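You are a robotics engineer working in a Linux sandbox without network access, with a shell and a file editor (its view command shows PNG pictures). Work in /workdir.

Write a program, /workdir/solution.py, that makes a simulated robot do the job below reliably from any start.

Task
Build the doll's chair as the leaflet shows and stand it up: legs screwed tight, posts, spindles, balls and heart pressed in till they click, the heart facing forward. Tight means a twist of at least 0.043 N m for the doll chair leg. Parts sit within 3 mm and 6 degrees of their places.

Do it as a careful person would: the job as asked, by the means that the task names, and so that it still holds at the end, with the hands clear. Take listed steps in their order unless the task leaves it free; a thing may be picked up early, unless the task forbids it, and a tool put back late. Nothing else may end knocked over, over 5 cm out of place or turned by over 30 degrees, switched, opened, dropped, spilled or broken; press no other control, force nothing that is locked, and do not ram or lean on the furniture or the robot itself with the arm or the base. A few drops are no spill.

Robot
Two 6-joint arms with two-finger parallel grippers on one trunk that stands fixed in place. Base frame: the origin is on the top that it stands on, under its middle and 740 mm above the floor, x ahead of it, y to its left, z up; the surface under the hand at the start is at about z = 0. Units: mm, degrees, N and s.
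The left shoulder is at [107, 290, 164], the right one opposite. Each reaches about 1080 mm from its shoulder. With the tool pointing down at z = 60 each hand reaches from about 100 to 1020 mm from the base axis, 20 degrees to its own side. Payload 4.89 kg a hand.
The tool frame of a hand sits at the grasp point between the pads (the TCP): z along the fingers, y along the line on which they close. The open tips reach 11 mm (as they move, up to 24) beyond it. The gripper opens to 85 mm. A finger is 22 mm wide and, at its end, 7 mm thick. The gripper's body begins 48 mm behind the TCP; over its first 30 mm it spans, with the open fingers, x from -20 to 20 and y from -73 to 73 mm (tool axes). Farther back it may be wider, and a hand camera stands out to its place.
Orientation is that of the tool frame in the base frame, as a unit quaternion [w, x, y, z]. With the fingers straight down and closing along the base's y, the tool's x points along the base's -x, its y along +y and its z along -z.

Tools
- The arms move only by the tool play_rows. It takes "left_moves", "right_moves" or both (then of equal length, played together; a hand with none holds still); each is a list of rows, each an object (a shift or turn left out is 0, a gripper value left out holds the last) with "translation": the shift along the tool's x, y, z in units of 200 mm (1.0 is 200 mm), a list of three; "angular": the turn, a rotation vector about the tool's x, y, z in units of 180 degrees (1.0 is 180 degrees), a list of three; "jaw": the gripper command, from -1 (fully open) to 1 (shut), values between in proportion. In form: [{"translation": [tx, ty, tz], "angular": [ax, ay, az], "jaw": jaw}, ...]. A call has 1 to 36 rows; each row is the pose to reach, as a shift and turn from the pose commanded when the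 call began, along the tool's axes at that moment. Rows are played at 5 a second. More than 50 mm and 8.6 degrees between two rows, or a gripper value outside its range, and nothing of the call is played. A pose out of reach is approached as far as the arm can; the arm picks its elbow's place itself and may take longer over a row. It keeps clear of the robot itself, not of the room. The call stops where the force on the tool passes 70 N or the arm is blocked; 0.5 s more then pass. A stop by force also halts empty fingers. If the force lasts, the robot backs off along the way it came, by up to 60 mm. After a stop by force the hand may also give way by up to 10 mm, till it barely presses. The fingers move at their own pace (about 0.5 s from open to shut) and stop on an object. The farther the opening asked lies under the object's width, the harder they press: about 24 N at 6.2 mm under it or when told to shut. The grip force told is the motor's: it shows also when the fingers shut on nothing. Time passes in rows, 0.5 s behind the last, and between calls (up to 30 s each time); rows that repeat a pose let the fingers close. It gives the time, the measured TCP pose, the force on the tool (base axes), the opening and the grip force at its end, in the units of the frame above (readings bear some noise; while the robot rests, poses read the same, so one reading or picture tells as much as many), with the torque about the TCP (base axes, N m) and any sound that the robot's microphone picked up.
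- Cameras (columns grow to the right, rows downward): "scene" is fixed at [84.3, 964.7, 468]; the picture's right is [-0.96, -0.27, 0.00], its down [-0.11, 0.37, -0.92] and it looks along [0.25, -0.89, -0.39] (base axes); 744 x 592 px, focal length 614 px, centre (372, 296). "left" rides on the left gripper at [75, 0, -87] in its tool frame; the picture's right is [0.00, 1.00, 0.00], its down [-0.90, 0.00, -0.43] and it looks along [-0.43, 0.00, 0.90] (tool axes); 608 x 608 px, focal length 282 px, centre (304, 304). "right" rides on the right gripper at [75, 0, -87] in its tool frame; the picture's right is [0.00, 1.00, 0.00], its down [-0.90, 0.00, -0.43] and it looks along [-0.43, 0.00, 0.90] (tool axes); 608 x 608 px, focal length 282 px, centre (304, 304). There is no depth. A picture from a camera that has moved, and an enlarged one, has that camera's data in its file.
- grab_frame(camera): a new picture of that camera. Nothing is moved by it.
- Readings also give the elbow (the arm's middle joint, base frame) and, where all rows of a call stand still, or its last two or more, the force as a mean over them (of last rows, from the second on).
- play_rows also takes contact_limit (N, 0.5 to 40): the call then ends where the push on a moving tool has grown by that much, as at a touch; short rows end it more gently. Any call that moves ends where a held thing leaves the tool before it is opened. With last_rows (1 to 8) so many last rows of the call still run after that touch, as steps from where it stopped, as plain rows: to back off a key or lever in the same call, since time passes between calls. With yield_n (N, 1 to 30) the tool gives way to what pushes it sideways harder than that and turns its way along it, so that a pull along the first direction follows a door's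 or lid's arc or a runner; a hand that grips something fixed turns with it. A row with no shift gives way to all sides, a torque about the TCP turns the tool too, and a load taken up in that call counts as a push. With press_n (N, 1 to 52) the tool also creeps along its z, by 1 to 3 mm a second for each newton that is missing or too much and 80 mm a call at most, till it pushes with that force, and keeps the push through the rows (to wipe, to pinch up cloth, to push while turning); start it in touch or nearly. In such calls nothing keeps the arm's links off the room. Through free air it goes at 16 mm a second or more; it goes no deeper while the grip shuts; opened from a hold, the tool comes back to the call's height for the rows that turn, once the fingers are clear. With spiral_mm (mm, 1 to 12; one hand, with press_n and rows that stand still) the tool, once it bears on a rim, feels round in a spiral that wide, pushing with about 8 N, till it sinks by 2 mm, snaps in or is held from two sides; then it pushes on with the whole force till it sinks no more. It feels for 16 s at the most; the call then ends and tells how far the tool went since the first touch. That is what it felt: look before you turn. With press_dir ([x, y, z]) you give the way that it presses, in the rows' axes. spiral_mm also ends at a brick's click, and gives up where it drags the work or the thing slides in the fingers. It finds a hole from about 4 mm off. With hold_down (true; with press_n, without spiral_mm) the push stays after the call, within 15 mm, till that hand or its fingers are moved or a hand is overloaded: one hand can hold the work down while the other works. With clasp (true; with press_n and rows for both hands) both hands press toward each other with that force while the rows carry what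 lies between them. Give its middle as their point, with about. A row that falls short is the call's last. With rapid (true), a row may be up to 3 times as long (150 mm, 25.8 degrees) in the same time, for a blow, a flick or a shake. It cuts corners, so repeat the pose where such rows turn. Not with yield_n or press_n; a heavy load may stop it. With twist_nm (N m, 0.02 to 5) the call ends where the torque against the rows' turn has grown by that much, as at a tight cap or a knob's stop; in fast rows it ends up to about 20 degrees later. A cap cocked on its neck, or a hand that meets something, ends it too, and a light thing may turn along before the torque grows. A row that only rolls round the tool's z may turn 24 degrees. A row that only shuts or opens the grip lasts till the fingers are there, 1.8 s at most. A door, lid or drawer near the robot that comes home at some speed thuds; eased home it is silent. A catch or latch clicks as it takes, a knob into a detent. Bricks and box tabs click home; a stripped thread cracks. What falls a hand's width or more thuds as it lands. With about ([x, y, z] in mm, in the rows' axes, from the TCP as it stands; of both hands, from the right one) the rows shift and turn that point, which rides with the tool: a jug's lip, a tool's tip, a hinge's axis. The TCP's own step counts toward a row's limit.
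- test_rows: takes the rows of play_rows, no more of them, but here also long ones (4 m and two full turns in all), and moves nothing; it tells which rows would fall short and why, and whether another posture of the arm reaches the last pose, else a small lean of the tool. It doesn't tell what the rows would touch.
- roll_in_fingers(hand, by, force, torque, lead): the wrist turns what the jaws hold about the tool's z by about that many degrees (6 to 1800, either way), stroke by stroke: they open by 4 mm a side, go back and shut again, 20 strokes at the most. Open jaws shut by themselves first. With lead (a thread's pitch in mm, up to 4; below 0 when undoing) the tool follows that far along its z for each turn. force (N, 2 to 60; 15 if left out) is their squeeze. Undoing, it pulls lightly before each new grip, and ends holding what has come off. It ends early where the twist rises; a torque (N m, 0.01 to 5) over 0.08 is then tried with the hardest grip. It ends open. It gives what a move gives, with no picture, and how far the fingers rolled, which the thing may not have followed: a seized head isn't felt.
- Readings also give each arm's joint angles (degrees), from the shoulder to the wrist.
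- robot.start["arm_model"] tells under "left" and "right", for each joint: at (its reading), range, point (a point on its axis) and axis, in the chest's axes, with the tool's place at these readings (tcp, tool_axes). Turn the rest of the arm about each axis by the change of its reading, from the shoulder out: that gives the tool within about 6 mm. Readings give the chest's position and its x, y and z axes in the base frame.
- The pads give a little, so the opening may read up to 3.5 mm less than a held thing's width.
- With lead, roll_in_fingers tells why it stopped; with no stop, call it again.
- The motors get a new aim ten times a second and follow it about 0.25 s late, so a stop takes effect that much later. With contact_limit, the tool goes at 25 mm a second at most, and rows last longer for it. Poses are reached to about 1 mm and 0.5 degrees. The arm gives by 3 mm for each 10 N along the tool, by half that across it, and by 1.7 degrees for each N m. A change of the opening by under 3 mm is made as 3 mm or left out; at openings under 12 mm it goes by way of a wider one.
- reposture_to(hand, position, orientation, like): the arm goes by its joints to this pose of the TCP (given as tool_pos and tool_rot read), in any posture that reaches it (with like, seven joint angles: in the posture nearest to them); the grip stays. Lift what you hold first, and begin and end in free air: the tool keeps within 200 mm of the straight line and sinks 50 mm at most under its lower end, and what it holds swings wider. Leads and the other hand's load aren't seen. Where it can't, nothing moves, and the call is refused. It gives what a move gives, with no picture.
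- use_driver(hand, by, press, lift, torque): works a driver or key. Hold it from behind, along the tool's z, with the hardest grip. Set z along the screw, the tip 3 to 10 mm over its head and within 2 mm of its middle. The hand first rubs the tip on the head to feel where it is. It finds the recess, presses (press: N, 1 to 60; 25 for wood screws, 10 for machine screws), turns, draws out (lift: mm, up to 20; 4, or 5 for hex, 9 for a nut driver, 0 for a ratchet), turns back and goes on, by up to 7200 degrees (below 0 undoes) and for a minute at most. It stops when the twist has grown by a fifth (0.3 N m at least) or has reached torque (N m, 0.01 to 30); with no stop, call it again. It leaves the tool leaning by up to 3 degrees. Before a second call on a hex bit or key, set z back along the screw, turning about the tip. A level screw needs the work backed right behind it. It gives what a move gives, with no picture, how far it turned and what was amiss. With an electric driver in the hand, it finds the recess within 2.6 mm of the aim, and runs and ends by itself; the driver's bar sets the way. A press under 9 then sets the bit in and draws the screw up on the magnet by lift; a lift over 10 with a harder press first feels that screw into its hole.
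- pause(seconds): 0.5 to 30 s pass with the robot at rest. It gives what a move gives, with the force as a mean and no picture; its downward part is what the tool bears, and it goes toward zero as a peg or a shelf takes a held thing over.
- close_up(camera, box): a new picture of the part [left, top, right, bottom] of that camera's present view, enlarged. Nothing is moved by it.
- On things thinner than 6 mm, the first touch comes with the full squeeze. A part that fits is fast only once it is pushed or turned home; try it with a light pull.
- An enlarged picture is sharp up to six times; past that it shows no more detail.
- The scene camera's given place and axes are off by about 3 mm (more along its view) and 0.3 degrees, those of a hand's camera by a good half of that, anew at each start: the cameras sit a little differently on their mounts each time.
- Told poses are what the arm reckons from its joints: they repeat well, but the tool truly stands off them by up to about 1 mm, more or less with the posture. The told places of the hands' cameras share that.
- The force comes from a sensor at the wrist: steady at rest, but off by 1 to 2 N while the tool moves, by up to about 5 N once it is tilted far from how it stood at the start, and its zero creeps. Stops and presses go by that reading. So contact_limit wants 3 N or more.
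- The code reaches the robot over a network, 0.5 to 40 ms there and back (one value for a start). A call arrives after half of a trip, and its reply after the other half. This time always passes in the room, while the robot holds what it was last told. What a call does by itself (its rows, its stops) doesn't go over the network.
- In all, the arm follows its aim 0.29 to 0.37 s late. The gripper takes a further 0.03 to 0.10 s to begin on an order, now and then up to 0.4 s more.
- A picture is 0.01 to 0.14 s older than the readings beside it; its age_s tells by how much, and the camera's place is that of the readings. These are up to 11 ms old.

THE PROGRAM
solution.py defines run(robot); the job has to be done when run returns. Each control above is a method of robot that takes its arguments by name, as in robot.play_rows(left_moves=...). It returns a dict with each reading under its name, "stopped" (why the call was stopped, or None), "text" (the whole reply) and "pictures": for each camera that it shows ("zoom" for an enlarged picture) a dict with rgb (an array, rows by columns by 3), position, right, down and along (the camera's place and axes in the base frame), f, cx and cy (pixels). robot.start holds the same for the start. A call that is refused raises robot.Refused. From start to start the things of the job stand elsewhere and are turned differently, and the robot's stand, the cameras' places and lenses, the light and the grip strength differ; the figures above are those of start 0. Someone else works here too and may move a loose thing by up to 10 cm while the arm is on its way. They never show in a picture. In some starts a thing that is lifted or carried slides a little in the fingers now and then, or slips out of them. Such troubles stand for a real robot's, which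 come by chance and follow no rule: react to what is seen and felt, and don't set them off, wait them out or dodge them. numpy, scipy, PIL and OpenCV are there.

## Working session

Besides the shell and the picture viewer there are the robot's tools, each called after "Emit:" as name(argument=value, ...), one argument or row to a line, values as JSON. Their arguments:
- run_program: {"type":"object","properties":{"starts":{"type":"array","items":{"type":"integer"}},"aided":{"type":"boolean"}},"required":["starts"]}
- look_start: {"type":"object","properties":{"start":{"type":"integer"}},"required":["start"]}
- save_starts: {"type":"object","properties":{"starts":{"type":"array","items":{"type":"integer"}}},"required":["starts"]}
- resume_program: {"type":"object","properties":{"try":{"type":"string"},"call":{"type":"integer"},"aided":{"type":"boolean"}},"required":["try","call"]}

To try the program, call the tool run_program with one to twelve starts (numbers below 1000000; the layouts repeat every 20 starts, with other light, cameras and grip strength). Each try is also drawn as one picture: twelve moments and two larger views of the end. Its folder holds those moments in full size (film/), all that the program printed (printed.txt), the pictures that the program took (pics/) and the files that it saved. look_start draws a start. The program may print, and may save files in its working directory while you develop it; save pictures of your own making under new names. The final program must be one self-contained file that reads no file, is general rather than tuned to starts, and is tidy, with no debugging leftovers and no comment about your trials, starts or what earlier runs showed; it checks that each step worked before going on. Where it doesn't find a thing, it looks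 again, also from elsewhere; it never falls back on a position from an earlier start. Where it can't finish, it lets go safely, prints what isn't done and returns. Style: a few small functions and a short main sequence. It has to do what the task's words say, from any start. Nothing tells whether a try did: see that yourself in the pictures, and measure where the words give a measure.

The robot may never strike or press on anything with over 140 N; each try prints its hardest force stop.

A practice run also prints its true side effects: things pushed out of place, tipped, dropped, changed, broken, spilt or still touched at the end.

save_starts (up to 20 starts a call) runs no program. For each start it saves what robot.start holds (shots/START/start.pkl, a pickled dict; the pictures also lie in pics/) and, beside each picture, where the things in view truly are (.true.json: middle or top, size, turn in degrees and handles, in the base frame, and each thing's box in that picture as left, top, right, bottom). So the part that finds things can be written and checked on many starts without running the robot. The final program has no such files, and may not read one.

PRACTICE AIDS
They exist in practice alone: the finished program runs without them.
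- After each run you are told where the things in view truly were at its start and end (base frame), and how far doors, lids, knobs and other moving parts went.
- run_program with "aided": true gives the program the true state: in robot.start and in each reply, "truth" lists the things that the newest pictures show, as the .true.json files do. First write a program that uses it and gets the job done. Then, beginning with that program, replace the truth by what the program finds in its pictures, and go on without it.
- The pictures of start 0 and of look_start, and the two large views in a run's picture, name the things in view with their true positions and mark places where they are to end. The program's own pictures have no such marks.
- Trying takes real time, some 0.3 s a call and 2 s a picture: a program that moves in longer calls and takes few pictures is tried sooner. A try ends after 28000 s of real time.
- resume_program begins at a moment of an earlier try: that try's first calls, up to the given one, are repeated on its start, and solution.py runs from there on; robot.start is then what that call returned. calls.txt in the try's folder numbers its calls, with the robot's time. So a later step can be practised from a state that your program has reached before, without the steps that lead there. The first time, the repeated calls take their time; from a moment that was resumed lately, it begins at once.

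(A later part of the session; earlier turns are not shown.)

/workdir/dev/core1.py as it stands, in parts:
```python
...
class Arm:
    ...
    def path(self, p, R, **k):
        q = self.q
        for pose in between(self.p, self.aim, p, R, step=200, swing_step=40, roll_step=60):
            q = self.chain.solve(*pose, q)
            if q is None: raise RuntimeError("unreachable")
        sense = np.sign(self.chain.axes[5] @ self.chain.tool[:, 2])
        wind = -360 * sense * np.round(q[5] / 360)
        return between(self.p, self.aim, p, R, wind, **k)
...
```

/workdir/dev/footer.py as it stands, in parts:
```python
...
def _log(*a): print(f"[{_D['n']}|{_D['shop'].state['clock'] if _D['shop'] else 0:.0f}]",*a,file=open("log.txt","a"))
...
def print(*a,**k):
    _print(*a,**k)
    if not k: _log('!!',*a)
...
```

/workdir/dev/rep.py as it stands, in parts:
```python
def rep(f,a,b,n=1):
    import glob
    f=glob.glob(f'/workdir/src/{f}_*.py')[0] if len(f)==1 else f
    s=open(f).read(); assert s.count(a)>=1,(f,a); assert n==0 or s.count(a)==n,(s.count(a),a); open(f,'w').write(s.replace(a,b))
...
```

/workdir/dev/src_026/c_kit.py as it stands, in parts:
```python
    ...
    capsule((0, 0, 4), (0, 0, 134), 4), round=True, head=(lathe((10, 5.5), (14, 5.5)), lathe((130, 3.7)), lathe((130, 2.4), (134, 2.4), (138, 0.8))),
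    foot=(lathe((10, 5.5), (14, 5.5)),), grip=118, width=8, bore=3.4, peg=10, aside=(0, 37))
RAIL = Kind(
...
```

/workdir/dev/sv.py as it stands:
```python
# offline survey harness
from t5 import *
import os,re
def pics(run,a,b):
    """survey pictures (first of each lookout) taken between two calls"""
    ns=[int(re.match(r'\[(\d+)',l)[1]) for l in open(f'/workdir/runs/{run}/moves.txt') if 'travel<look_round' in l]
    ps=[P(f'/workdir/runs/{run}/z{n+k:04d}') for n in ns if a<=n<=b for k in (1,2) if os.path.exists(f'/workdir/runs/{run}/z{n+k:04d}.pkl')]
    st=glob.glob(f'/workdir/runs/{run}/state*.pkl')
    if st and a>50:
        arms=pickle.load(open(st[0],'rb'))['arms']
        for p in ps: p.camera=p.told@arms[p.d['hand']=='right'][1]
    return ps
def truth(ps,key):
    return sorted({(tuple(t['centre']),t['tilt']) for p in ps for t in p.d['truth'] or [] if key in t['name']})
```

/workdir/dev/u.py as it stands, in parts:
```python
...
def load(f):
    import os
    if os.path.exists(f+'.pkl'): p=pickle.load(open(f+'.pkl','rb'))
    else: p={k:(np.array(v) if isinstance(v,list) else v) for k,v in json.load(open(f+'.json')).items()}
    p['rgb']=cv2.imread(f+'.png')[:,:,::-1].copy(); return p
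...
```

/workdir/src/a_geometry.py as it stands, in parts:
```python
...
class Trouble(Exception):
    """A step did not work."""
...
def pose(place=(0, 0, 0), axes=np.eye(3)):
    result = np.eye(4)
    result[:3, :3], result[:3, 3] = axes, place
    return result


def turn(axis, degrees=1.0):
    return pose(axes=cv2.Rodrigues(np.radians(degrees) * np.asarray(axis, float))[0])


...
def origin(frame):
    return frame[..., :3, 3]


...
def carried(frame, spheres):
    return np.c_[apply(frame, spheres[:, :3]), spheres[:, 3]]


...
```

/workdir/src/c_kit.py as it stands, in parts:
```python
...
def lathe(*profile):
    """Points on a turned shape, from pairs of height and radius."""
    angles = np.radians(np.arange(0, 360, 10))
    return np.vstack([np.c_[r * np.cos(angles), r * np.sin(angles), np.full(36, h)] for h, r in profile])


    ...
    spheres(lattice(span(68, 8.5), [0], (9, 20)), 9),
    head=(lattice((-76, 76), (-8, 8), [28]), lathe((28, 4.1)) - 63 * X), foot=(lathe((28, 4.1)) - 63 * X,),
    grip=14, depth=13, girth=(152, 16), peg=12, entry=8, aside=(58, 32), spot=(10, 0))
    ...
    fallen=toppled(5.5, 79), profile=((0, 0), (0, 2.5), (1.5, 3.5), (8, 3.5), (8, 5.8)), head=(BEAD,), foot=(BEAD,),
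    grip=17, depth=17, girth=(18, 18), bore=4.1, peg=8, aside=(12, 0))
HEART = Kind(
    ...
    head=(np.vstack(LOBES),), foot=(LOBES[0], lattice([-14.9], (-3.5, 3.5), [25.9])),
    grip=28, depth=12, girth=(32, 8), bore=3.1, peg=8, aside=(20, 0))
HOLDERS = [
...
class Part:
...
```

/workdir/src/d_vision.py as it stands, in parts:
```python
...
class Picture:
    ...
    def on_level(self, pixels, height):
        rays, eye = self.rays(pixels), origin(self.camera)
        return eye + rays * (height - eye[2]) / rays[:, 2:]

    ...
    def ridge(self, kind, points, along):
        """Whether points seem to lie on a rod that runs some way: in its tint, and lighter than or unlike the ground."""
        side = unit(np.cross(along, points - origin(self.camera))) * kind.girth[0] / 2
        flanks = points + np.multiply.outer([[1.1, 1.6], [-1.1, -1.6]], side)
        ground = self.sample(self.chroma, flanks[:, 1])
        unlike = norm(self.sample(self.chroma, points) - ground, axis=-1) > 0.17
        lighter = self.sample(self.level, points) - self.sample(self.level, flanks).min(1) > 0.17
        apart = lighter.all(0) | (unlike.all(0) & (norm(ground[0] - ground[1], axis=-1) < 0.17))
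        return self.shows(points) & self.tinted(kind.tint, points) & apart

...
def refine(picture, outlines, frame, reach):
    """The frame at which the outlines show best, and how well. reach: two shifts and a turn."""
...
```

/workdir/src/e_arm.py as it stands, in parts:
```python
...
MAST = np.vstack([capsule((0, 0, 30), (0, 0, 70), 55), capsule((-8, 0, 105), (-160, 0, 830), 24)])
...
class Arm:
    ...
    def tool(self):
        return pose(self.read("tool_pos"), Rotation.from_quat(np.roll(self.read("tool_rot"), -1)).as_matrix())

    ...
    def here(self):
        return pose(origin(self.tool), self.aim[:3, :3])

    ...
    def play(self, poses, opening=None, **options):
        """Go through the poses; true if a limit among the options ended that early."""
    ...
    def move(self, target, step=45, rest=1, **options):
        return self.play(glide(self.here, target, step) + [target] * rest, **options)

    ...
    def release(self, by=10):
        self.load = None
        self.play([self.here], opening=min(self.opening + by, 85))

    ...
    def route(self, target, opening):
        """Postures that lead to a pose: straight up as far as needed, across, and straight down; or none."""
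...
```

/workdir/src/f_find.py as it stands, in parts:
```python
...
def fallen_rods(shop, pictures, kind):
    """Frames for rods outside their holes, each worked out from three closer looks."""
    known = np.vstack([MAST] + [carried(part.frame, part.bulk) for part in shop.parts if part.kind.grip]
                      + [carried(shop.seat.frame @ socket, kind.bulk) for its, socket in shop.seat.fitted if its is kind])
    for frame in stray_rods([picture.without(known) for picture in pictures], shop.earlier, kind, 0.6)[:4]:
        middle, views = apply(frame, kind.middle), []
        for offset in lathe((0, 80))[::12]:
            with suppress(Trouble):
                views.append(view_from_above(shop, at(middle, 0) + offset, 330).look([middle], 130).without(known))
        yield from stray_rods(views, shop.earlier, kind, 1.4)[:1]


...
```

View /workdir/runs/041_start110/film.png

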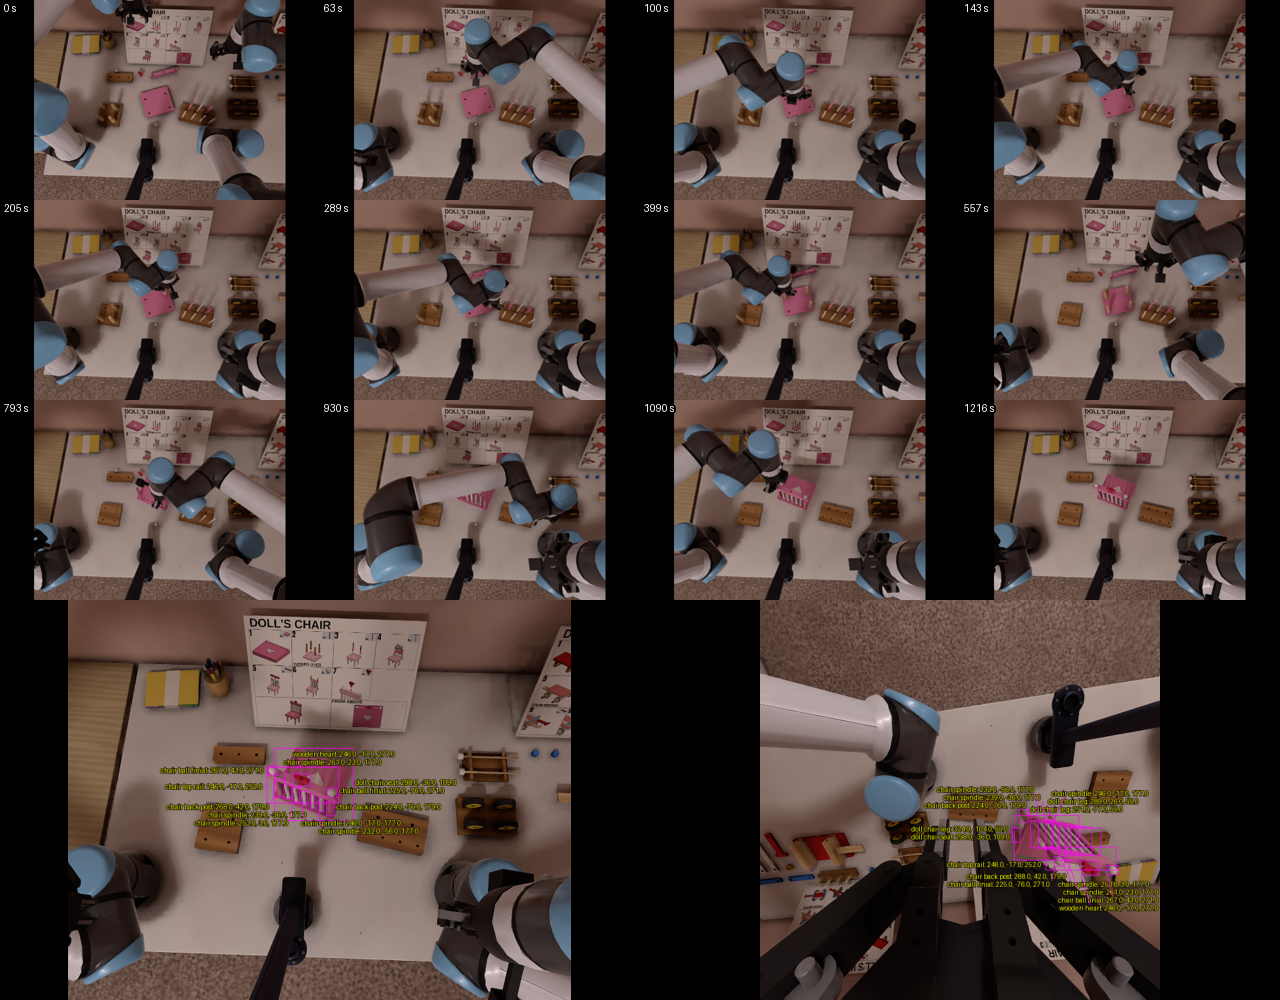

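```bash
cd /workdir; cp solution.py dev/fallback_041.py; ls runs/041_start110 runs/041_start110/pics | head -40; head -70 runs/041_start110/calls.txt | cut -c1-120
```

```text
runs/041_start110:
calls.txt
film
film.png
pics
printed.txt
solution.py

runs/041_start110/pics:
000_left.json
000_left.png
000_right.json
000_right.png
000_scene.json
000_scene.png
001_left.json
001_left.png
002_right.json
002_right.png
006_zoom.json
006_zoom.png
007_zoom.json
007_zoom.png
010_zoom.json
010_zoom.png
011_zoom.json
011_zoom.png
013_zoom.json
013_zoom.png
014_zoom.json
014_zoom.png
016_zoom.json
016_zoom.png
017_zoom.json
017_zoom.png
021_zoom.json
021_zoom.png
022_zoom.json
022_zoom.png
025_zoom.json
1 0.0 s grab_frame
2 0.2 s grab_frame
3 5.8 s play_rows
4 8.6 s play_rows
5 8.7 s close_up
6 8.8 s close_up
7 11.7 s play_rows
8 11.7 s close_up
9 11.8 s close_up
10 13.2 s play_rows
11 13.2 s close_up
12 13.3 s close_up
13 14.8 s play_rows
14 14.8 s close_up
15 14.9 s close_up
16 19.9 s play_rows
17 23.4 s play_rows
18 23.4 s close_up
19 23.4 s close_up
20 26.2 s play_rows
21 26.2 s close_up
22 26.3 s close_up
23 27.6 s play_rows
24 27.6 s close_up
25 27.7 s close_up
26 29.3 s play_rows
27 29.3 s close_up
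28 29.4 s close_up
29 53.2 s play_rows
30 57.9 s play_rows
31 57.9 s close_up
32 63.3 s play_rows
33 63.3 s close_up
34 68.7 s play_rows
35 68.7 s close_up
36 74.1 s play_rows
37 74.1 s close_up
38 79.2 s play_rows
39 83.9 s play_rows
40 83.9 s close_up
41 89.3 s play_rows
42 89.3 s close_up
43 94.8 s play_rows
44 94.8 s close_up
45 100.3 s play_rows
46 100.3 s close_up
47 105.5 s play_rows
48 105.5 s close_up
49 106.7 s play_rows
50 109.9 s play_rows
51 111.0 s play_rows
52 112.4 s play_rows
53 116.6 s play_rows
54 116.6 s close_up
55 117.7 s close_up
56 119.5 s play_rows
57 124.7 s play_rows
58 125.5 s play_rows
59 127.2 s play_rows
60 127.2 s close_up
61 127.3 s close_up
62 129.4 s play_rows
63 130.7 s play_rows
64 131.9 s play_rows
65 133.4 s play_rows
66 134.8 s play_rows
67 136.3 s play_rows
68 137.4 s play_rows
69 138.2 s play_rows
70 141.7 s play_rows
```

```bash
cd /workdir; awk '{if($2-p>12)print $0, "gap", $2-p; p=$2}' runs/041_start110/calls.txt; cat runs/041_start110/printed.txt; awk '{printf "%s%s", ($4=="close_up"?"c":"."), (NR%100==0?"\n":"")}' runs/041_start110/calls.txt
```

```text
29 53.2 s play_rows gap 23.8
317 610.9 s play_rows gap 33.4
624 1182.3 s play_rows gap 31.6
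Trouble: the seat is not where it was.
The chair is built.
....cc.cc.cc.cc..cc.cc.cc.cc..c.c.c.c..c.c.c.c.c.....cc....cc.......................................
.......c.....cc....cc...............................................c.....cc....cc..................
..............................c.....cc....cc................................................cc.cc.cc
.cc..cc.cc.cc.cc.c.cc.cc.c..c..................c.....cc....cc.........c.....cc....cc.........c.....c
c....cc..........c.....cc....cc..........c.....cc....cc..........c.....cc....cc...........c.....cc..
..cc..........c.....cc....cc..........c.....cc....cc.........c.....cc....cc.........c.....cc....c..c
c.cc.cc.cc..cc.cc.cc.cc.cc....cc...........ccccc.
```

```bash
cd /workdir; sed -n 575,602p runs/041_start110/calls.txt | tr '\n' ';'; ls runs/041_start110/pics | grep png | tail -40 | tr '\n' ' '; cat dev/mont.py
```

```text
575 1083.7 s close_up;576 1085.7 s play_rows;577 1087.0 s play_rows;578 1088.2 s play_rows;579 1089.7 s play_rows;580 1091.2 s play_rows;581 1092.6 s play_rows;582 1093.7 s play_rows;583 1094.9 s play_rows;584 1098.9 s play_rows;585 1098.9 s close_up;586 1100.1 s play_rows;587 1103.3 s play_rows;588 1104.4 s play_rows;589 1105.9 s play_rows;590 1109.9 s play_rows;591 1109.9 s close_up;592 1111.4 s close_up;593 1112.7 s play_rows;594 1117.9 s play_rows;595 1118.7 s play_rows;596 1120.4 s play_rows;597 1120.4 s close_up;598 1124.7 s play_rows;599 1129.0 s play_rows;600 1129.0 s close_up;601 1129.1 s close_up;602 1132.1 s play_rows;580_zoom.png 591_zoom.png 598_zoom.png 599_zoom.png 604_zoom.png 605_zoom.png 615_zoom.png 621_zoom.png 622_zoom.png 627_zoom.png 628_zoom.png 639_zoom.png 645_zoom.png 646_zoom.png 651_zoom.png 654_zoom.png 655_zoom.png 657_zoom.png 658_zoom.png 660_zoom.png 661_zoom.png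 663_zoom.png 664_zoom.png 667_zoom.png 668_zoom.png 671_zoom.png 672_zoom.png 674_zoom.png 675_zoom.png 677_zoom.png 678_zoom.png 680_zoom.png 681_zoom.png 686_zoom.png 687_zoom.png 700_zoom.png 701_zoom.png 702_zoom.png 703_zoom.png 704_zoom.png import sys,cv2,numpy as np
out=sys.argv[1];n=int(sys.argv[2]);w=int(sys.argv[3]);fs=sys.argv[4:]
ims=[cv2.imread(f) for f in fs]
h=max(int(i.shape[0]*w/i.shape[1]) for i in ims)
def fit(i):
    i=cv2.resize(i,(w,int(i.shape[0]*w/i.shape[1])),interpolation=cv2.INTER_AREA if w<i.shape[1] else cv2.INTER_CUBIC)
    o=np.zeros((h,w,3),np.uint8);o[:i.shape[0]]=i;return o
ims=[fit(i) for i in ims]
while len(ims)%n: ims.append(np.zeros_like(ims[0]))
cv2.imwrite(out,np.vstack([np.hstack(ims[i:i+n]) for i in range(0,len(ims),n)]))
```

```bash
cd /workdir; p=runs/041_start110/pics; python3 dev/mont.py dev/m.jpg 3 400 $p/645_zoom.png $p/646_zoom.png $p/651_zoom.png $p/680_zoom.png $p/686_zoom.png $p/687_zoom.png; cat $p/651_zoom.json
```

```text
{"position": [261.9, 36.6, 403.5], "right": [0.9468, -0.3215, 0.0079], "down": [-0.2934, -0.8535, 0.4307], "along": [-0.1318, -0.4101, -0.9025], "f": 1716.5, "cx": 310.1, "cy": 425.6, "age_s": 0.04}
```

View /workdir/dev/m.jpg

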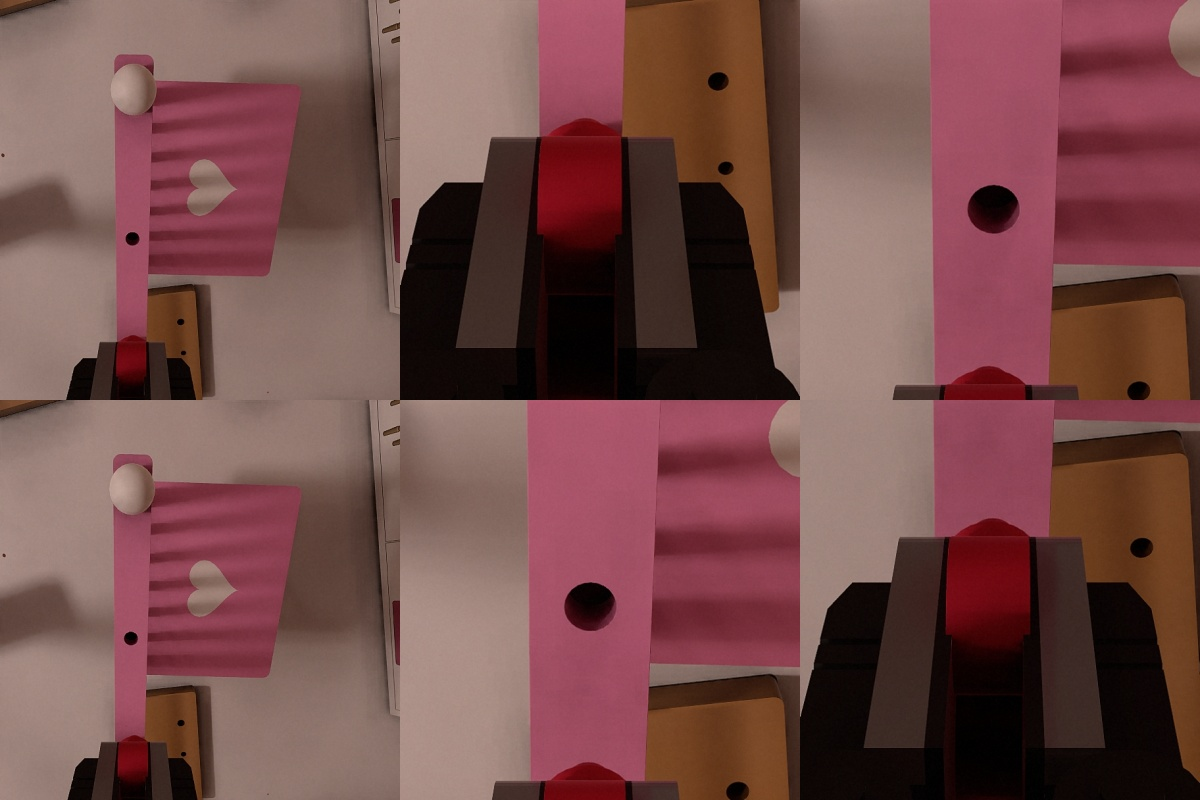

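```bash
cd /workdir; cat dev/lib.py; cat > dev/t24.py <<'E'
import sys,json; sys.path.insert(0,'/workdir'); sys.path.insert(0,'/workdir/dev')
from lib import *
def J(p):
    d=json.load(open(p+'.json')); d['rgb']=cv2.imread(p+'.png')[:,:,::-1]; return Picture(d,np.eye(4))
if __name__=='__main__':
  for n in ('651','686'):
    p=J('/workdir/runs/041_start110/pics/%s_zoom'%n)
    c=p.on_level(np.array([[304,304.]]),266)[0]
    print(n,[(r,round(refine(p,[lathe((0,r))],pose(c),(4,4,0))[1],2)) for r in (3,3.1,3.2,3.3,3.4,3.5,3.6,3.7)])
E
python3 dev/t24.py; grep -h "sight line_up . seat" runs/0[234]*/log.txt | awk '{print $6}' | sort | uniq -c | awk '{printf "%s:%s ",$2,$1}'
```

```text
import glob,sys,pickle,time
sys.path.insert(0,'/workdir/dev')
import u
exec(''.join(open(f).read() for f in sorted(glob.glob('/workdir/src/*.py'))))
np.set_printoptions(precision=2,suppress=True,linewidth=200)
def P(f): 
    d=u.load(f); p=Picture(d,np.eye(4)); p.d=d; return p
651 [(3, np.float64(0.41)), (3.1, np.float64(0.38)), (3.2, np.float64(0.47)), (3.3, np.float64(0.55)), (3.4, np.float64(0.89)), (3.5, np.float64(0.46)), (3.6, np.float64(0.35)), (3.7, np.float64(0.31))]
686 [(3, np.float64(0.43)), (3.1, np.float64(0.41)), (3.2, np.float64(0.5)), (3.3, np.float64(0.57)), (3.4, np.float64(0.86)), (3.5, np.float64(0.44)), (3.6, np.float64(0.34)), (3.7, np.float64(0.27))]
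NONE:2 s=0.42:1 s=0.46:1 s=0.54:2 s=0.60:1 s=0.61:1 s=0.69:2 s=0.72:1 s=0.73:2 s=0.74:2 s=0.75:1 s=0.76:2 s=0.77:2 s=0.78:2 s=0.79:2 s=0.80:2 s=0.81:4 s=0.82:11 s=0.83:6 s=0.84:1 s=0.85:5 s=0.86:3 s=0.87:1 s=0.88:2 s=0.89:2 s=0.90:2 s=0.91:4 s=0.92:5 s=0.93:6 s=0.94:4 
```

```bash
cd /workdir; cat > dev/t25.py <<'E'
from t24 import *
for n in ('604','627'):
    p=J('/workdir/runs/041_start110/pics/%s_zoom'%n)
    c=p.on_level(np.array([[304,304.]]),266)[0]
    print(n,[(r,float(round(refine(p,[lathe((0,r))],pose(c),(4,4,0))[1],2))) for r in (3.8,3.9,4,4.1,4.2,4.3,4.4,4.5,4.6)])
E
cd dev; python3 t25.py; cd ..; grep -h -B3 "sight line_up . seat  s=0.[3-6]\|sight line_up . seat NONE" runs/0[34]*/log.txt | grep -v chair | cut -c1-150
```

```text
604 [(3.8, 0.38), (3.9, 0.46), (4, 0.48), (4.1, 0.5), (4.2, 0.85), (4.3, 0.49), (4.4, 0.34), (4.5, 0.3), (4.6, 0.26)]
627 [(3.8, 0.37), (3.9, 0.44), (4, 0.52), (4.1, 0.53), (4.2, 0.88), (4.3, 0.51), (4.4, 0.37), (4.5, 0.32), (4.6, 0.26)]
[62|1136]  ends spindle [0.53, 0.34]
[63|1136]  lying spindle [116.8 -88.7   4.9] [0.87, -0.49, -0.01] err=[-1.2 -0.8 -0.4] dyaw=0.0 tilt=91
[63|1136] grip 0s right spindle [116.8 -88.7   4.9] lean 48
[74|1165]  sight line_up r seat  s=0.61 d=[ 1.9 -0.2  0. ] r=[ 0.  0. -0.] at [218.1  68.7 109. ] err=[0.1 1.7 0. ] dyaw=-0.0 tilt=0
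--
[134|959] survey 136s 285 seat [321  14]; leg  [195 259]; spin [ 394 -164]; spin [ 362 -154]; spin [ 381 -195]; spin [ 417 -154]; spin [ 344 -113]; sp
[134|959] grip 1s left post [417.7 -92.9   7.5] lean 88
[144|986]  sight load l post  s=0.56 d=[-1.4 -0.5  0. ] r=[-0.  0.  0.] at [247.9 -11.3 271.7] err=[-2.5  1.5  0.7] dyaw=0.0 tilt=1
[149|996]  sight line_up l seat NONE s=0.00 d=[-5.2 -5.2  0. ] r=[0. 0. 0.] at [321.3   6.4 109. ] err=[ 0.3 -7.6  0. ] dyaw=0.1 tilt=0
--
[252|1249] survey 128s 296 seat [321  14]; leg  [195 259]; spin [ 395 -165]; spin [ 363 -155]; spin [ 382 -196]; spin [ 417 -155]; spin [ 344 -115]; s
[252|1249] grip 0s left post [420.4 -91.7   7.5] lean 88
[262|1276]  sight load l post  s=0.53 d=[-2.  -0.4  0. ] r=[-0. -0. -0.] at [249.9 -11.6 272.7] err=[-1.3  0.6 -0.3] dyaw=0.0 tilt=0
[267|1286]  sight line_up l seat NONE s=0.00 d=[-5.3 -5.2  0. ] r=[ 0.  0. -0.] at [321.9   6.4 109. ] err=[ 0.9 -7.6  0. ] dyaw=0.2 tilt=0
--
[87|1096]  sight take l heart  s=0.77 d=[ 0.4 -0.1  0. ] r=[0.  0.  0.3] at [393.5 105.2  -0. ] err=[-0.5  0.2 -0. ] dyaw=-0.2 tilt=0
[94|1109]  sight load l heart  s=0.68 d=[-0.3  0.6 -0. ] r=[ 0.  0. -0.] at [265.8  35.5 328.8] err=[-0.3  0.5 -0.2] dyaw=0.0 tilt=1
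[99|1119]  sight line_up l seat  s=0.54 d=[0.5 0.  0. ] r=[0. 0. 0.] at [321.5  15.1 109. ] err=[-0.5  1.1  0. ] dyaw=-0.1 tilt=0
```

```bash
cd /workdir; cat dev/rep.py; python3 - <<'E'
import sys; sys.path.insert(0,'dev')
from rep import *
rep('c','lathe((28, 4.1))','lathe((28, 4.2))',2)
rep('c','bore=4.1','bore=4.2')
rep('c','bore=3.1','bore=3.4')
rep('d','Whether points seem to lie on a rod that runs some way: in its tint, and lighter than or unlike the ground.','Whether points seem to lie on a rod that runs some way: in its tint, and set off from the ground.')
rep('f','''    known = np.vstack([MAST] + [carried(part.frame, part.bulk) for part in shop.parts if part.kind.grip]
                      + [carried(shop.seat.frame @ socket, kind.bulk) for its, socket in shop.seat.fitted if its is kind])
''','''    fitted = [Part(kind, shop.seat.frame @ socket) for its, socket in shop.seat.fitted if its is kind]
    known = np.vstack([MAST] + [carried(part.frame, part.bulk) for part in shop.parts + fitted if part.kind.grip])
''')
E
cat > dev/inject.py <<'E'
# dev only: open the fingers part of the way through a carry
TRIES=3
_drops={14:0.3}
_travel=Arm.travel
def _t(s,target,opening=None):
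    n=len(s.shop.seat.fitted)
    if s.load and s.load.kind is s.shop.next and n in _drops:
        way=[s.chain.tool(a) for a in s.route(target,s.opening)]
        s.play(way[:max(1,int(len(way)*_drops.pop(n)))]); s.move(s.here@turn(X,25)); _log('DROP at',origin(s.load.frame)); s.release(); raise Trouble('test drop')
    _travel(s,target,opening)
Arm.travel=_t
E
ls runs/028_start77/state*; dev/mk runs/028_start77/state0518.pkl
```

```text
def rep(f,a,b,n=1):
    import glob
    f=glob.glob(f'/workdir/src/{f}_*.py')[0] if len(f)==1 else f
    s=open(f).read(); assert s.count(a)>=1,(f,a); assert n==0 or s.count(a)==n,(s.count(a),a); open(f,'w').write(s.replace(a,b))
def fn(f,name,new):
    """replace a def (top-level or method) by new text"""
    import glob,re
    f=glob.glob(f'/workdir/src/{f}_*.py')[0]; s=open(f).read()
    m=re.search(r'^( *)def '+name+r'\(.*?\n(?=\n*(?:\Z|(?!\1 )(?!\n)))',s,re.S|re.M); assert m,name
    new=new.strip('\n')
    open(f,'w').write(s[:m.start()]+(new+'\n'+s[m.end():] if new else s[m.end():].lstrip('\n')))
runs/028_start77/state0106.pkl
runs/028_start77/state0166.pkl
runs/028_start77/state0225.pkl
runs/028_start77/state0283.pkl
runs/028_start77/state0338.pkl
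runs/028_start77/state0361.pkl
runs/028_start77/state0383.pkl
runs/028_start77/state0405.pkl
runs/028_start77/state0427.pkl
runs/028_start77/state0449.pkl
runs/028_start77/state0472.pkl
runs/028_start77/state0495.pkl
runs/028_start77/state0518.pkl
runs/028_start77/state0542.pkl
runs/028_start77/state0564.pkl
runs/028_start77/state0587.pkl
1689 solution.py
```

Emit:
resume_program(
  try="028_start77",
  call=518,
  aided=true,
)

```text
start 77: the program ran to its end; ended at 1342 s after 250 calls; force stops 0; side effects: none; picture: runs/042_start77/film.png
truly, at the start (base frame, mm): doll chair seat middle [359.0, 68.0, 9.0], turned 92.0 degrees; chair top rail middle [167.0, 38.0, 14.0], turned -155.0 degrees; doll chair leg middle [163.0, 279.0, 65.0], turned -77.0 degrees; doll chair leg middle [176.0, 221.0, 65.0], turned -77.0 degrees; doll chair leg middle [222.0, 293.0, 65.0], turned -77.0 degrees; doll chair leg middle [235.0, 234.0, 65.0], turned -77.0 degrees; chair back post middle [399.0, -113.0, 81.0], turned 114.0 degrees; chair back post middle [436.0, -195.0, 81.0], turned 114.0 degrees; chair spindle middle [417.0, -154.0, 79.0], turned 114.0 degrees; chair spindle middle [344.0, -113.0, 79.0], turned 114.0 degrees; chair spindle middle [363.0, -154.0, 79.0], turned 114.0 degrees; chair spindle middle [381.0, -195.0, 79.0], turned 114.0 degrees; chair spindle middle [399.0, -236.0, 79.0], turned 114.0 degrees; chair ball finial middle [202.0, 369.0, 13.0], turned -97.0 degrees; chair ball finial middle [470.0, -7.0, 13.0], turned -52.0 degrees; wooden heart middle [369.0, 176.0, 19.0], turned -157.0 degrees
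truly, at the end (base frame, mm): doll chair seat middle [322.0, 14.0, 109.0], turned 49.0 degrees; chair top rail middle [280.0, 51.0, 252.0], turned -130.0 degrees; doll chair leg middle [335.0, 75.0, 55.0], turned -130.0 degrees; doll chair leg middle [322.0, -59.0, 55.0], turned -130.0 degrees; doll chair leg middle [263.0, -8.0, 55.0], turned -115.0 degrees; chair back post middle [239.0, 2.0, 179.0], turned 96.0 degrees; chair back post middle [321.0, 98.0, 179.0], turned 51.0 degrees; chair spindle middle [253.0, 18.0, 177.0], turned 166.0 degrees; chair spindle middle [308.0, 82.0, 177.0], turned -159.0 degrees; chair spindle middle [294.0, 66.0, 177.0], turned -142.0 degrees; chair spindle middle [280.0, 50.0, 177.0], turned -159.0 degrees; chair spindle middle [266.0, 34.0, 177.0], turned -160.0 degrees; chair ball finial middle [321.0, 99.0, 271.0], turned -169.0 degrees; chair ball finial middle [239.0, 3.0, 271.0], turned -108.0 degrees; wooden heart middle [461.0, 19.0, 10.0], turned 115.0 degrees
Trouble: test drop.
Trouble: the heart slipped out of the fingers.
Trouble: the heart did not find its hole.
Stopped: 3 tries in a row failed. Not done: heart.
```

```bash
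cd /workdir; dev/sh 042_start77; grep -c . runs/042_start77/moves.txt
```

```text
[2|939] D12 [25|976] D13 [50|1016] D14 [59|1036] DROP at [384.5 120.1 143.6]
[60|1036] ['release', '_t'] ['heard: thud']
[60|1038] !! Trouble: test drop.
[91|1101] sight confirm l heart s=0.54 d=[-0.1 -0. -0.6] at [400.8 88.4 6. ] err=[-0.4 0.4 0. ] dyaw=-1.0 tilt=94
[91|1101] lying heart [400.8 88.4 6. ] [-0.32, 0.94, -0.05] err=[-0.4 0.4 0. ] dyaw=-1.0 tilt=94
[91|1101] survey 67s 318 seat [322 15]; leg [195 259]; spin [ 394 -164]; knob [456 271]; hear [401 88]
[91|1101] grip 0s left heart [400.8 88.4 6. ] lean 60
[93|1110] sight take l heart s=0.40 d=[ 0.2 -0. -0.1] at [400.7 88.3 6. ] err=[-0.6 0.2 0. ] dyaw=-0.6 tilt=94
[99|1120] ['travel', '_t'] ['heard: thud', 'stopped in row 8 (left hand): the held thing left the tool; the commanded pose is now the measured one']
[99|1122] !! Trouble: the heart slipped out of the fingers.
[127|1181] sight confirm l heart s=0.41 d=[-5.8 0.6 0. ] at [458.6 22.7 0. ] err=[-6.4 10.7 9. ] dyaw=0.1 tilt=64
[127|1181] survey 61s 324 seat [322 15]; leg [197 259]; spin [ 394 -164]; knob [456 271]; hear [459 23]
[127|1181] grip 0s left heart [458.6 22.7 0. ] lean 12
[129|1185] sight take l heart s=0.38 d=[3. 0.4 0. ] at [460.3 20.2 0. ] err=[-4.7 8.2 9. ] dyaw=-2.7 tilt=64
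[136|1196] sight load l heart s=0.32 d=[4.2 0.8 0. ] at [266. 31. 328.5] err=[3. 2.9 8.5] dyaw=1.6 tilt=64
[142|1207] sight load l heart s=0.57 d=[ 3. -0.2 0. ] at [265.2 34. 276.2] err=[1.1 1. 8.2] dyaw=1.6 tilt=64
[245|1324] !! Trouble: the heart did not find its hole.
[245|1324] !! Stopped: 3 tries in a row failed. Not done: heart.

195
```

```bash
cd /workdir; dev/mv 042_start77 92 100; p=runs/042_start77; python3 dev/mont.py dev/m.jpg 3 400 $p/o0091.jpg $p/o0093.jpg $p/o0127.jpg $p/o0129.jpg $p/o0136.jpg $p/o0142.jpg
```

```text
[92|1109.8] l travel<_t p=[378.1,159.5,76.8] q6=112.5 F=[-0.6,-1.0,0.2] T=[0.16,-0.05,0.03] w=45.9 g=0.1 
[94|1113.2] l take<pick {6} p=[386.5,128.8,40.3] q6=120.0 F=[-1.0,-0.8,-0.4] T=[0.08,-0.1,0.07] w=45.6 g=0.0 
[95|1115.8] l touch<take {3} p=[387.8,128.5,24.3] q6=120.0 F=[-0.8,-1.3,1.1] T=[0.22,-0.04,0.07] w=45.9 g=0.3 STOP
[96|1117.0] l take<pick p=[387.6,128.5,26.0] q6=120.1 F=[-1.1,-1.7,-0.1] T=[0.22,-0.1,0.09] w=45.9 g=0.0 
[97|1118.7] l grasp<take p=[387.7,128.5,26.0] q6=120.1 F=[-1.2,-1.8,-0.1] T=[0.23,-0.11,0.11] w=32.0 g=34.7 
[98|1120.2] l pick<begin p=[386.9,128.8,51.2] q6=120.0 F=[-1.0,-1.3,-0.2] T=[0.18,-0.08,0.06] w=32.0 g=35.3 held err=[-0.2 -0.4 -1.5] dyaw=0.4 tilt=93
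[99|1122.2] l travel<_t p=[384.1,128.2,330.3] q6=120.4 F=[-0.5,-1.4,-1.1] T=[0.11,-0.06,0.03] w=0.0 g=28.2 heard: thud | STOP held err=[-68.7 87.1 294.6] dyaw=89.4 tilt=76
[100|1126.5] l travel<_t p=[-12.3,257.3,489.9] q6=150.1 F=[-0.1,-0.7,-1.0] T=[0.12,-0.02,-0.01] w=0.0 g=28.3 
```

View /workdir/dev/m.jpg

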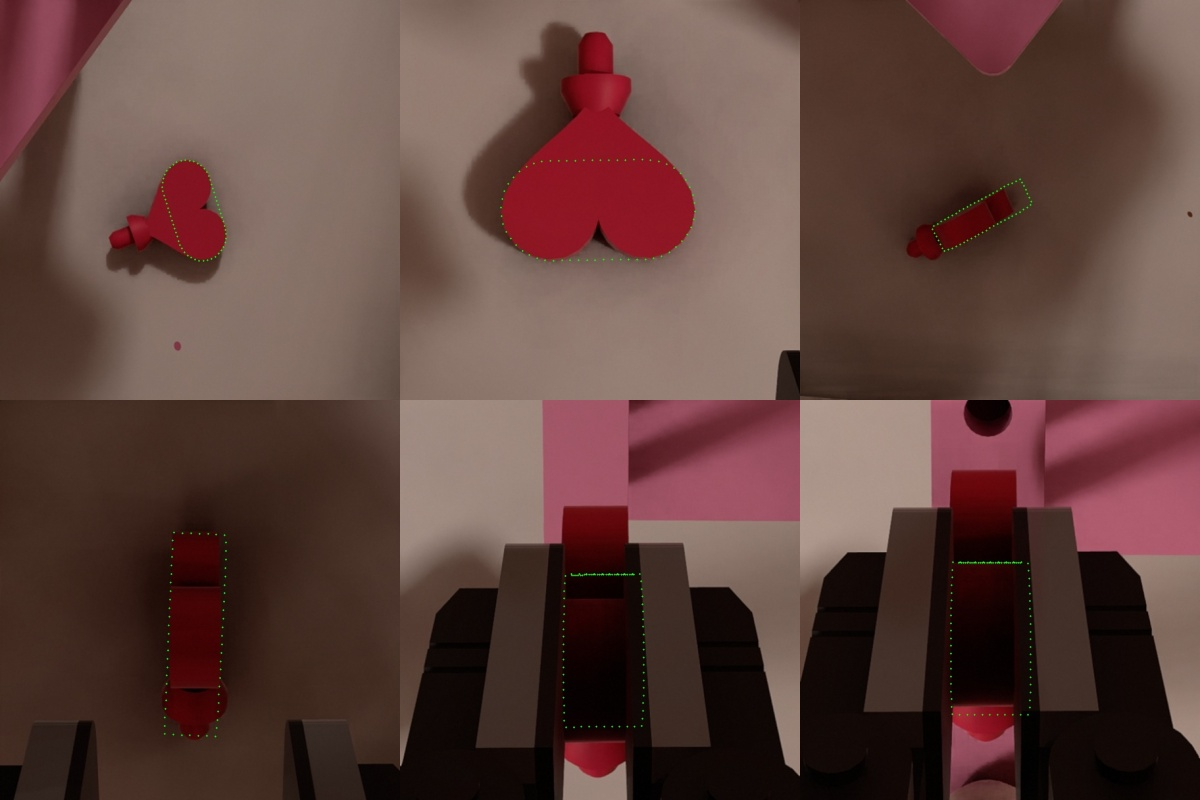

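```bash
cd /workdir; grep -h "sight confirm . heart" runs/0[234]*/log.txt | sed -E 's/.*heart (NONE)? s=([0-9.]*).*tilt=([0-9]*)/\2 t\3/' | sort | uniq -c | awk '{printf "%s/%s:%s ",$2,$3,$1}' | cut -c1-900; echo; grep -h "sight confirm . top rail" runs/0[234]*/log.txt | sed -E 's/.*rail (NONE)? s=([0-9.]*).*tilt=([0-9]*)/\2 t\3/' | sort | uniq -c | awk '{printf "%s/%s:%s ",$2,$3,$1}'| cut -c1-900; echo;  grep -h "sight confirm . ball  s" runs/0[234]*/log.txt | sed -E 's/.*ball (NONE)? s=([0-9.]*).*tilt=([0-9]*)/\2 t\3/' | sort | uniq -c | awk '{printf "%s/%s:%s ",$2,$3,$1}'| cut -c1-1500; cat dev/t23.py
```

```text
0.25/t94:1 0.36/t94:1 0.41/t64:1 0.54/t94:1 0.63/t0:1 0.64/t0:2 0.65/t0:6 0.66/t0:1 0.67/t0:3 0.68/t0:1 0.69/t0:1 0.70/t0:2 0.71/t0:5 0.72/t0:4 0.73/t0:1 0.74/t0:2 0.75/t0:2 0.76/t0:2 0.77/t0:1 

0.70/t0:1 0.72/t0:4 0.74/t0:2 0.75/t0:1 0.76/t0:3 0.77/t0:2 0.78/t0:5 0.79/t0:2 0.82/t0:4 

0.11/t73:3 0.12/t73:2 0.14/t73:3 0.16/t73:1 0.17/t73:2 0.18/t73:2 0.19/t73:2 0.20/t73:1 0.21/t73:1 0.22/t73:1 0.23/t73:2 0.24/t73:2 0.25/t73:1 0.26/t73:3 0.27/t0:1 0.27/t73:1 0.28/t73:2 0.29/t73:2 0.30/t73:3 0.31/t0:1 0.31/t73:1 0.31/t79:1 0.32/t0:1 0.32/t73:1 0.33/t73:1 0.35/t73:2 0.36/t0:1 0.36/t73:1 0.37/t79:1 0.39/t79:1 0.40/t79:1 0.42/t79:3 0.43/t79:1 0.44/t79:2 0.45/t79:1 0.58/t0:1 0.59/t0:2 0.60/t0:3 0.61/t0:2 0.62/t0:1 0.63/t0:2 0.65/t0:1 0.66/t0:3 0.67/t0:3 0.68/t0:5 0.69/t0:2 0.70/t0:6 0.71/t0:2 0.72/t0:2 0.73/t0:5 0.74/t0:6 0.75/t0:3 0.76/t0:6 0.77/t0:8 0.78/t0:5 0.79/t0:5 0.80/t0:5 0.81/t0:5 0.82/t0:3 0.83/t0:6 0.84/t0:2 0.85/t0:2 
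from sv import *
run='039_start77'
for n in range(11,62):
    f=f'/workdir/runs/{run}/z{n:04d}.pkl'
    if os.path.exists(f): print(n,[t['centre'] for t in pickle.load(open(f,'rb'))['truth'] or [] if 'ball' in t['name'] and t['centre'][1]>200],end=' ')
print()
ims=[]
for run,ns in (('039_start77',(41,50,55,88,102,207,249,274,277,291,334)),('038_start77',(431,490,541,572,50))):
  for n in ns:
    p=P(f'/workdir/runs/{run}/z{n:04d}'); p.camera,o,f,reach,r=pickle.load(open(f'/workdir/runs/{run}/o{n:04d}.pkl','rb'))
    part=Part(BALL,r[0]); tell_ends(p,part); g=part.frame[None]
    a=np.mean([p.match(side,g,.5,12) for side in BALL.sides]); b=refine(p,BALL.head,g[0],(2,2,0))[1]
    print(n,part.upright,np.array([a,b]))
    ims.append(cv2.resize((p.rgb[:,:,::-1]*1.7).clip(0,255).astype(np.uint8),(200,200)))
cv2.imwrite('m.jpg',np.vstack([np.hstack(ims[:8]),np.hstack(ims[8:])]))
```

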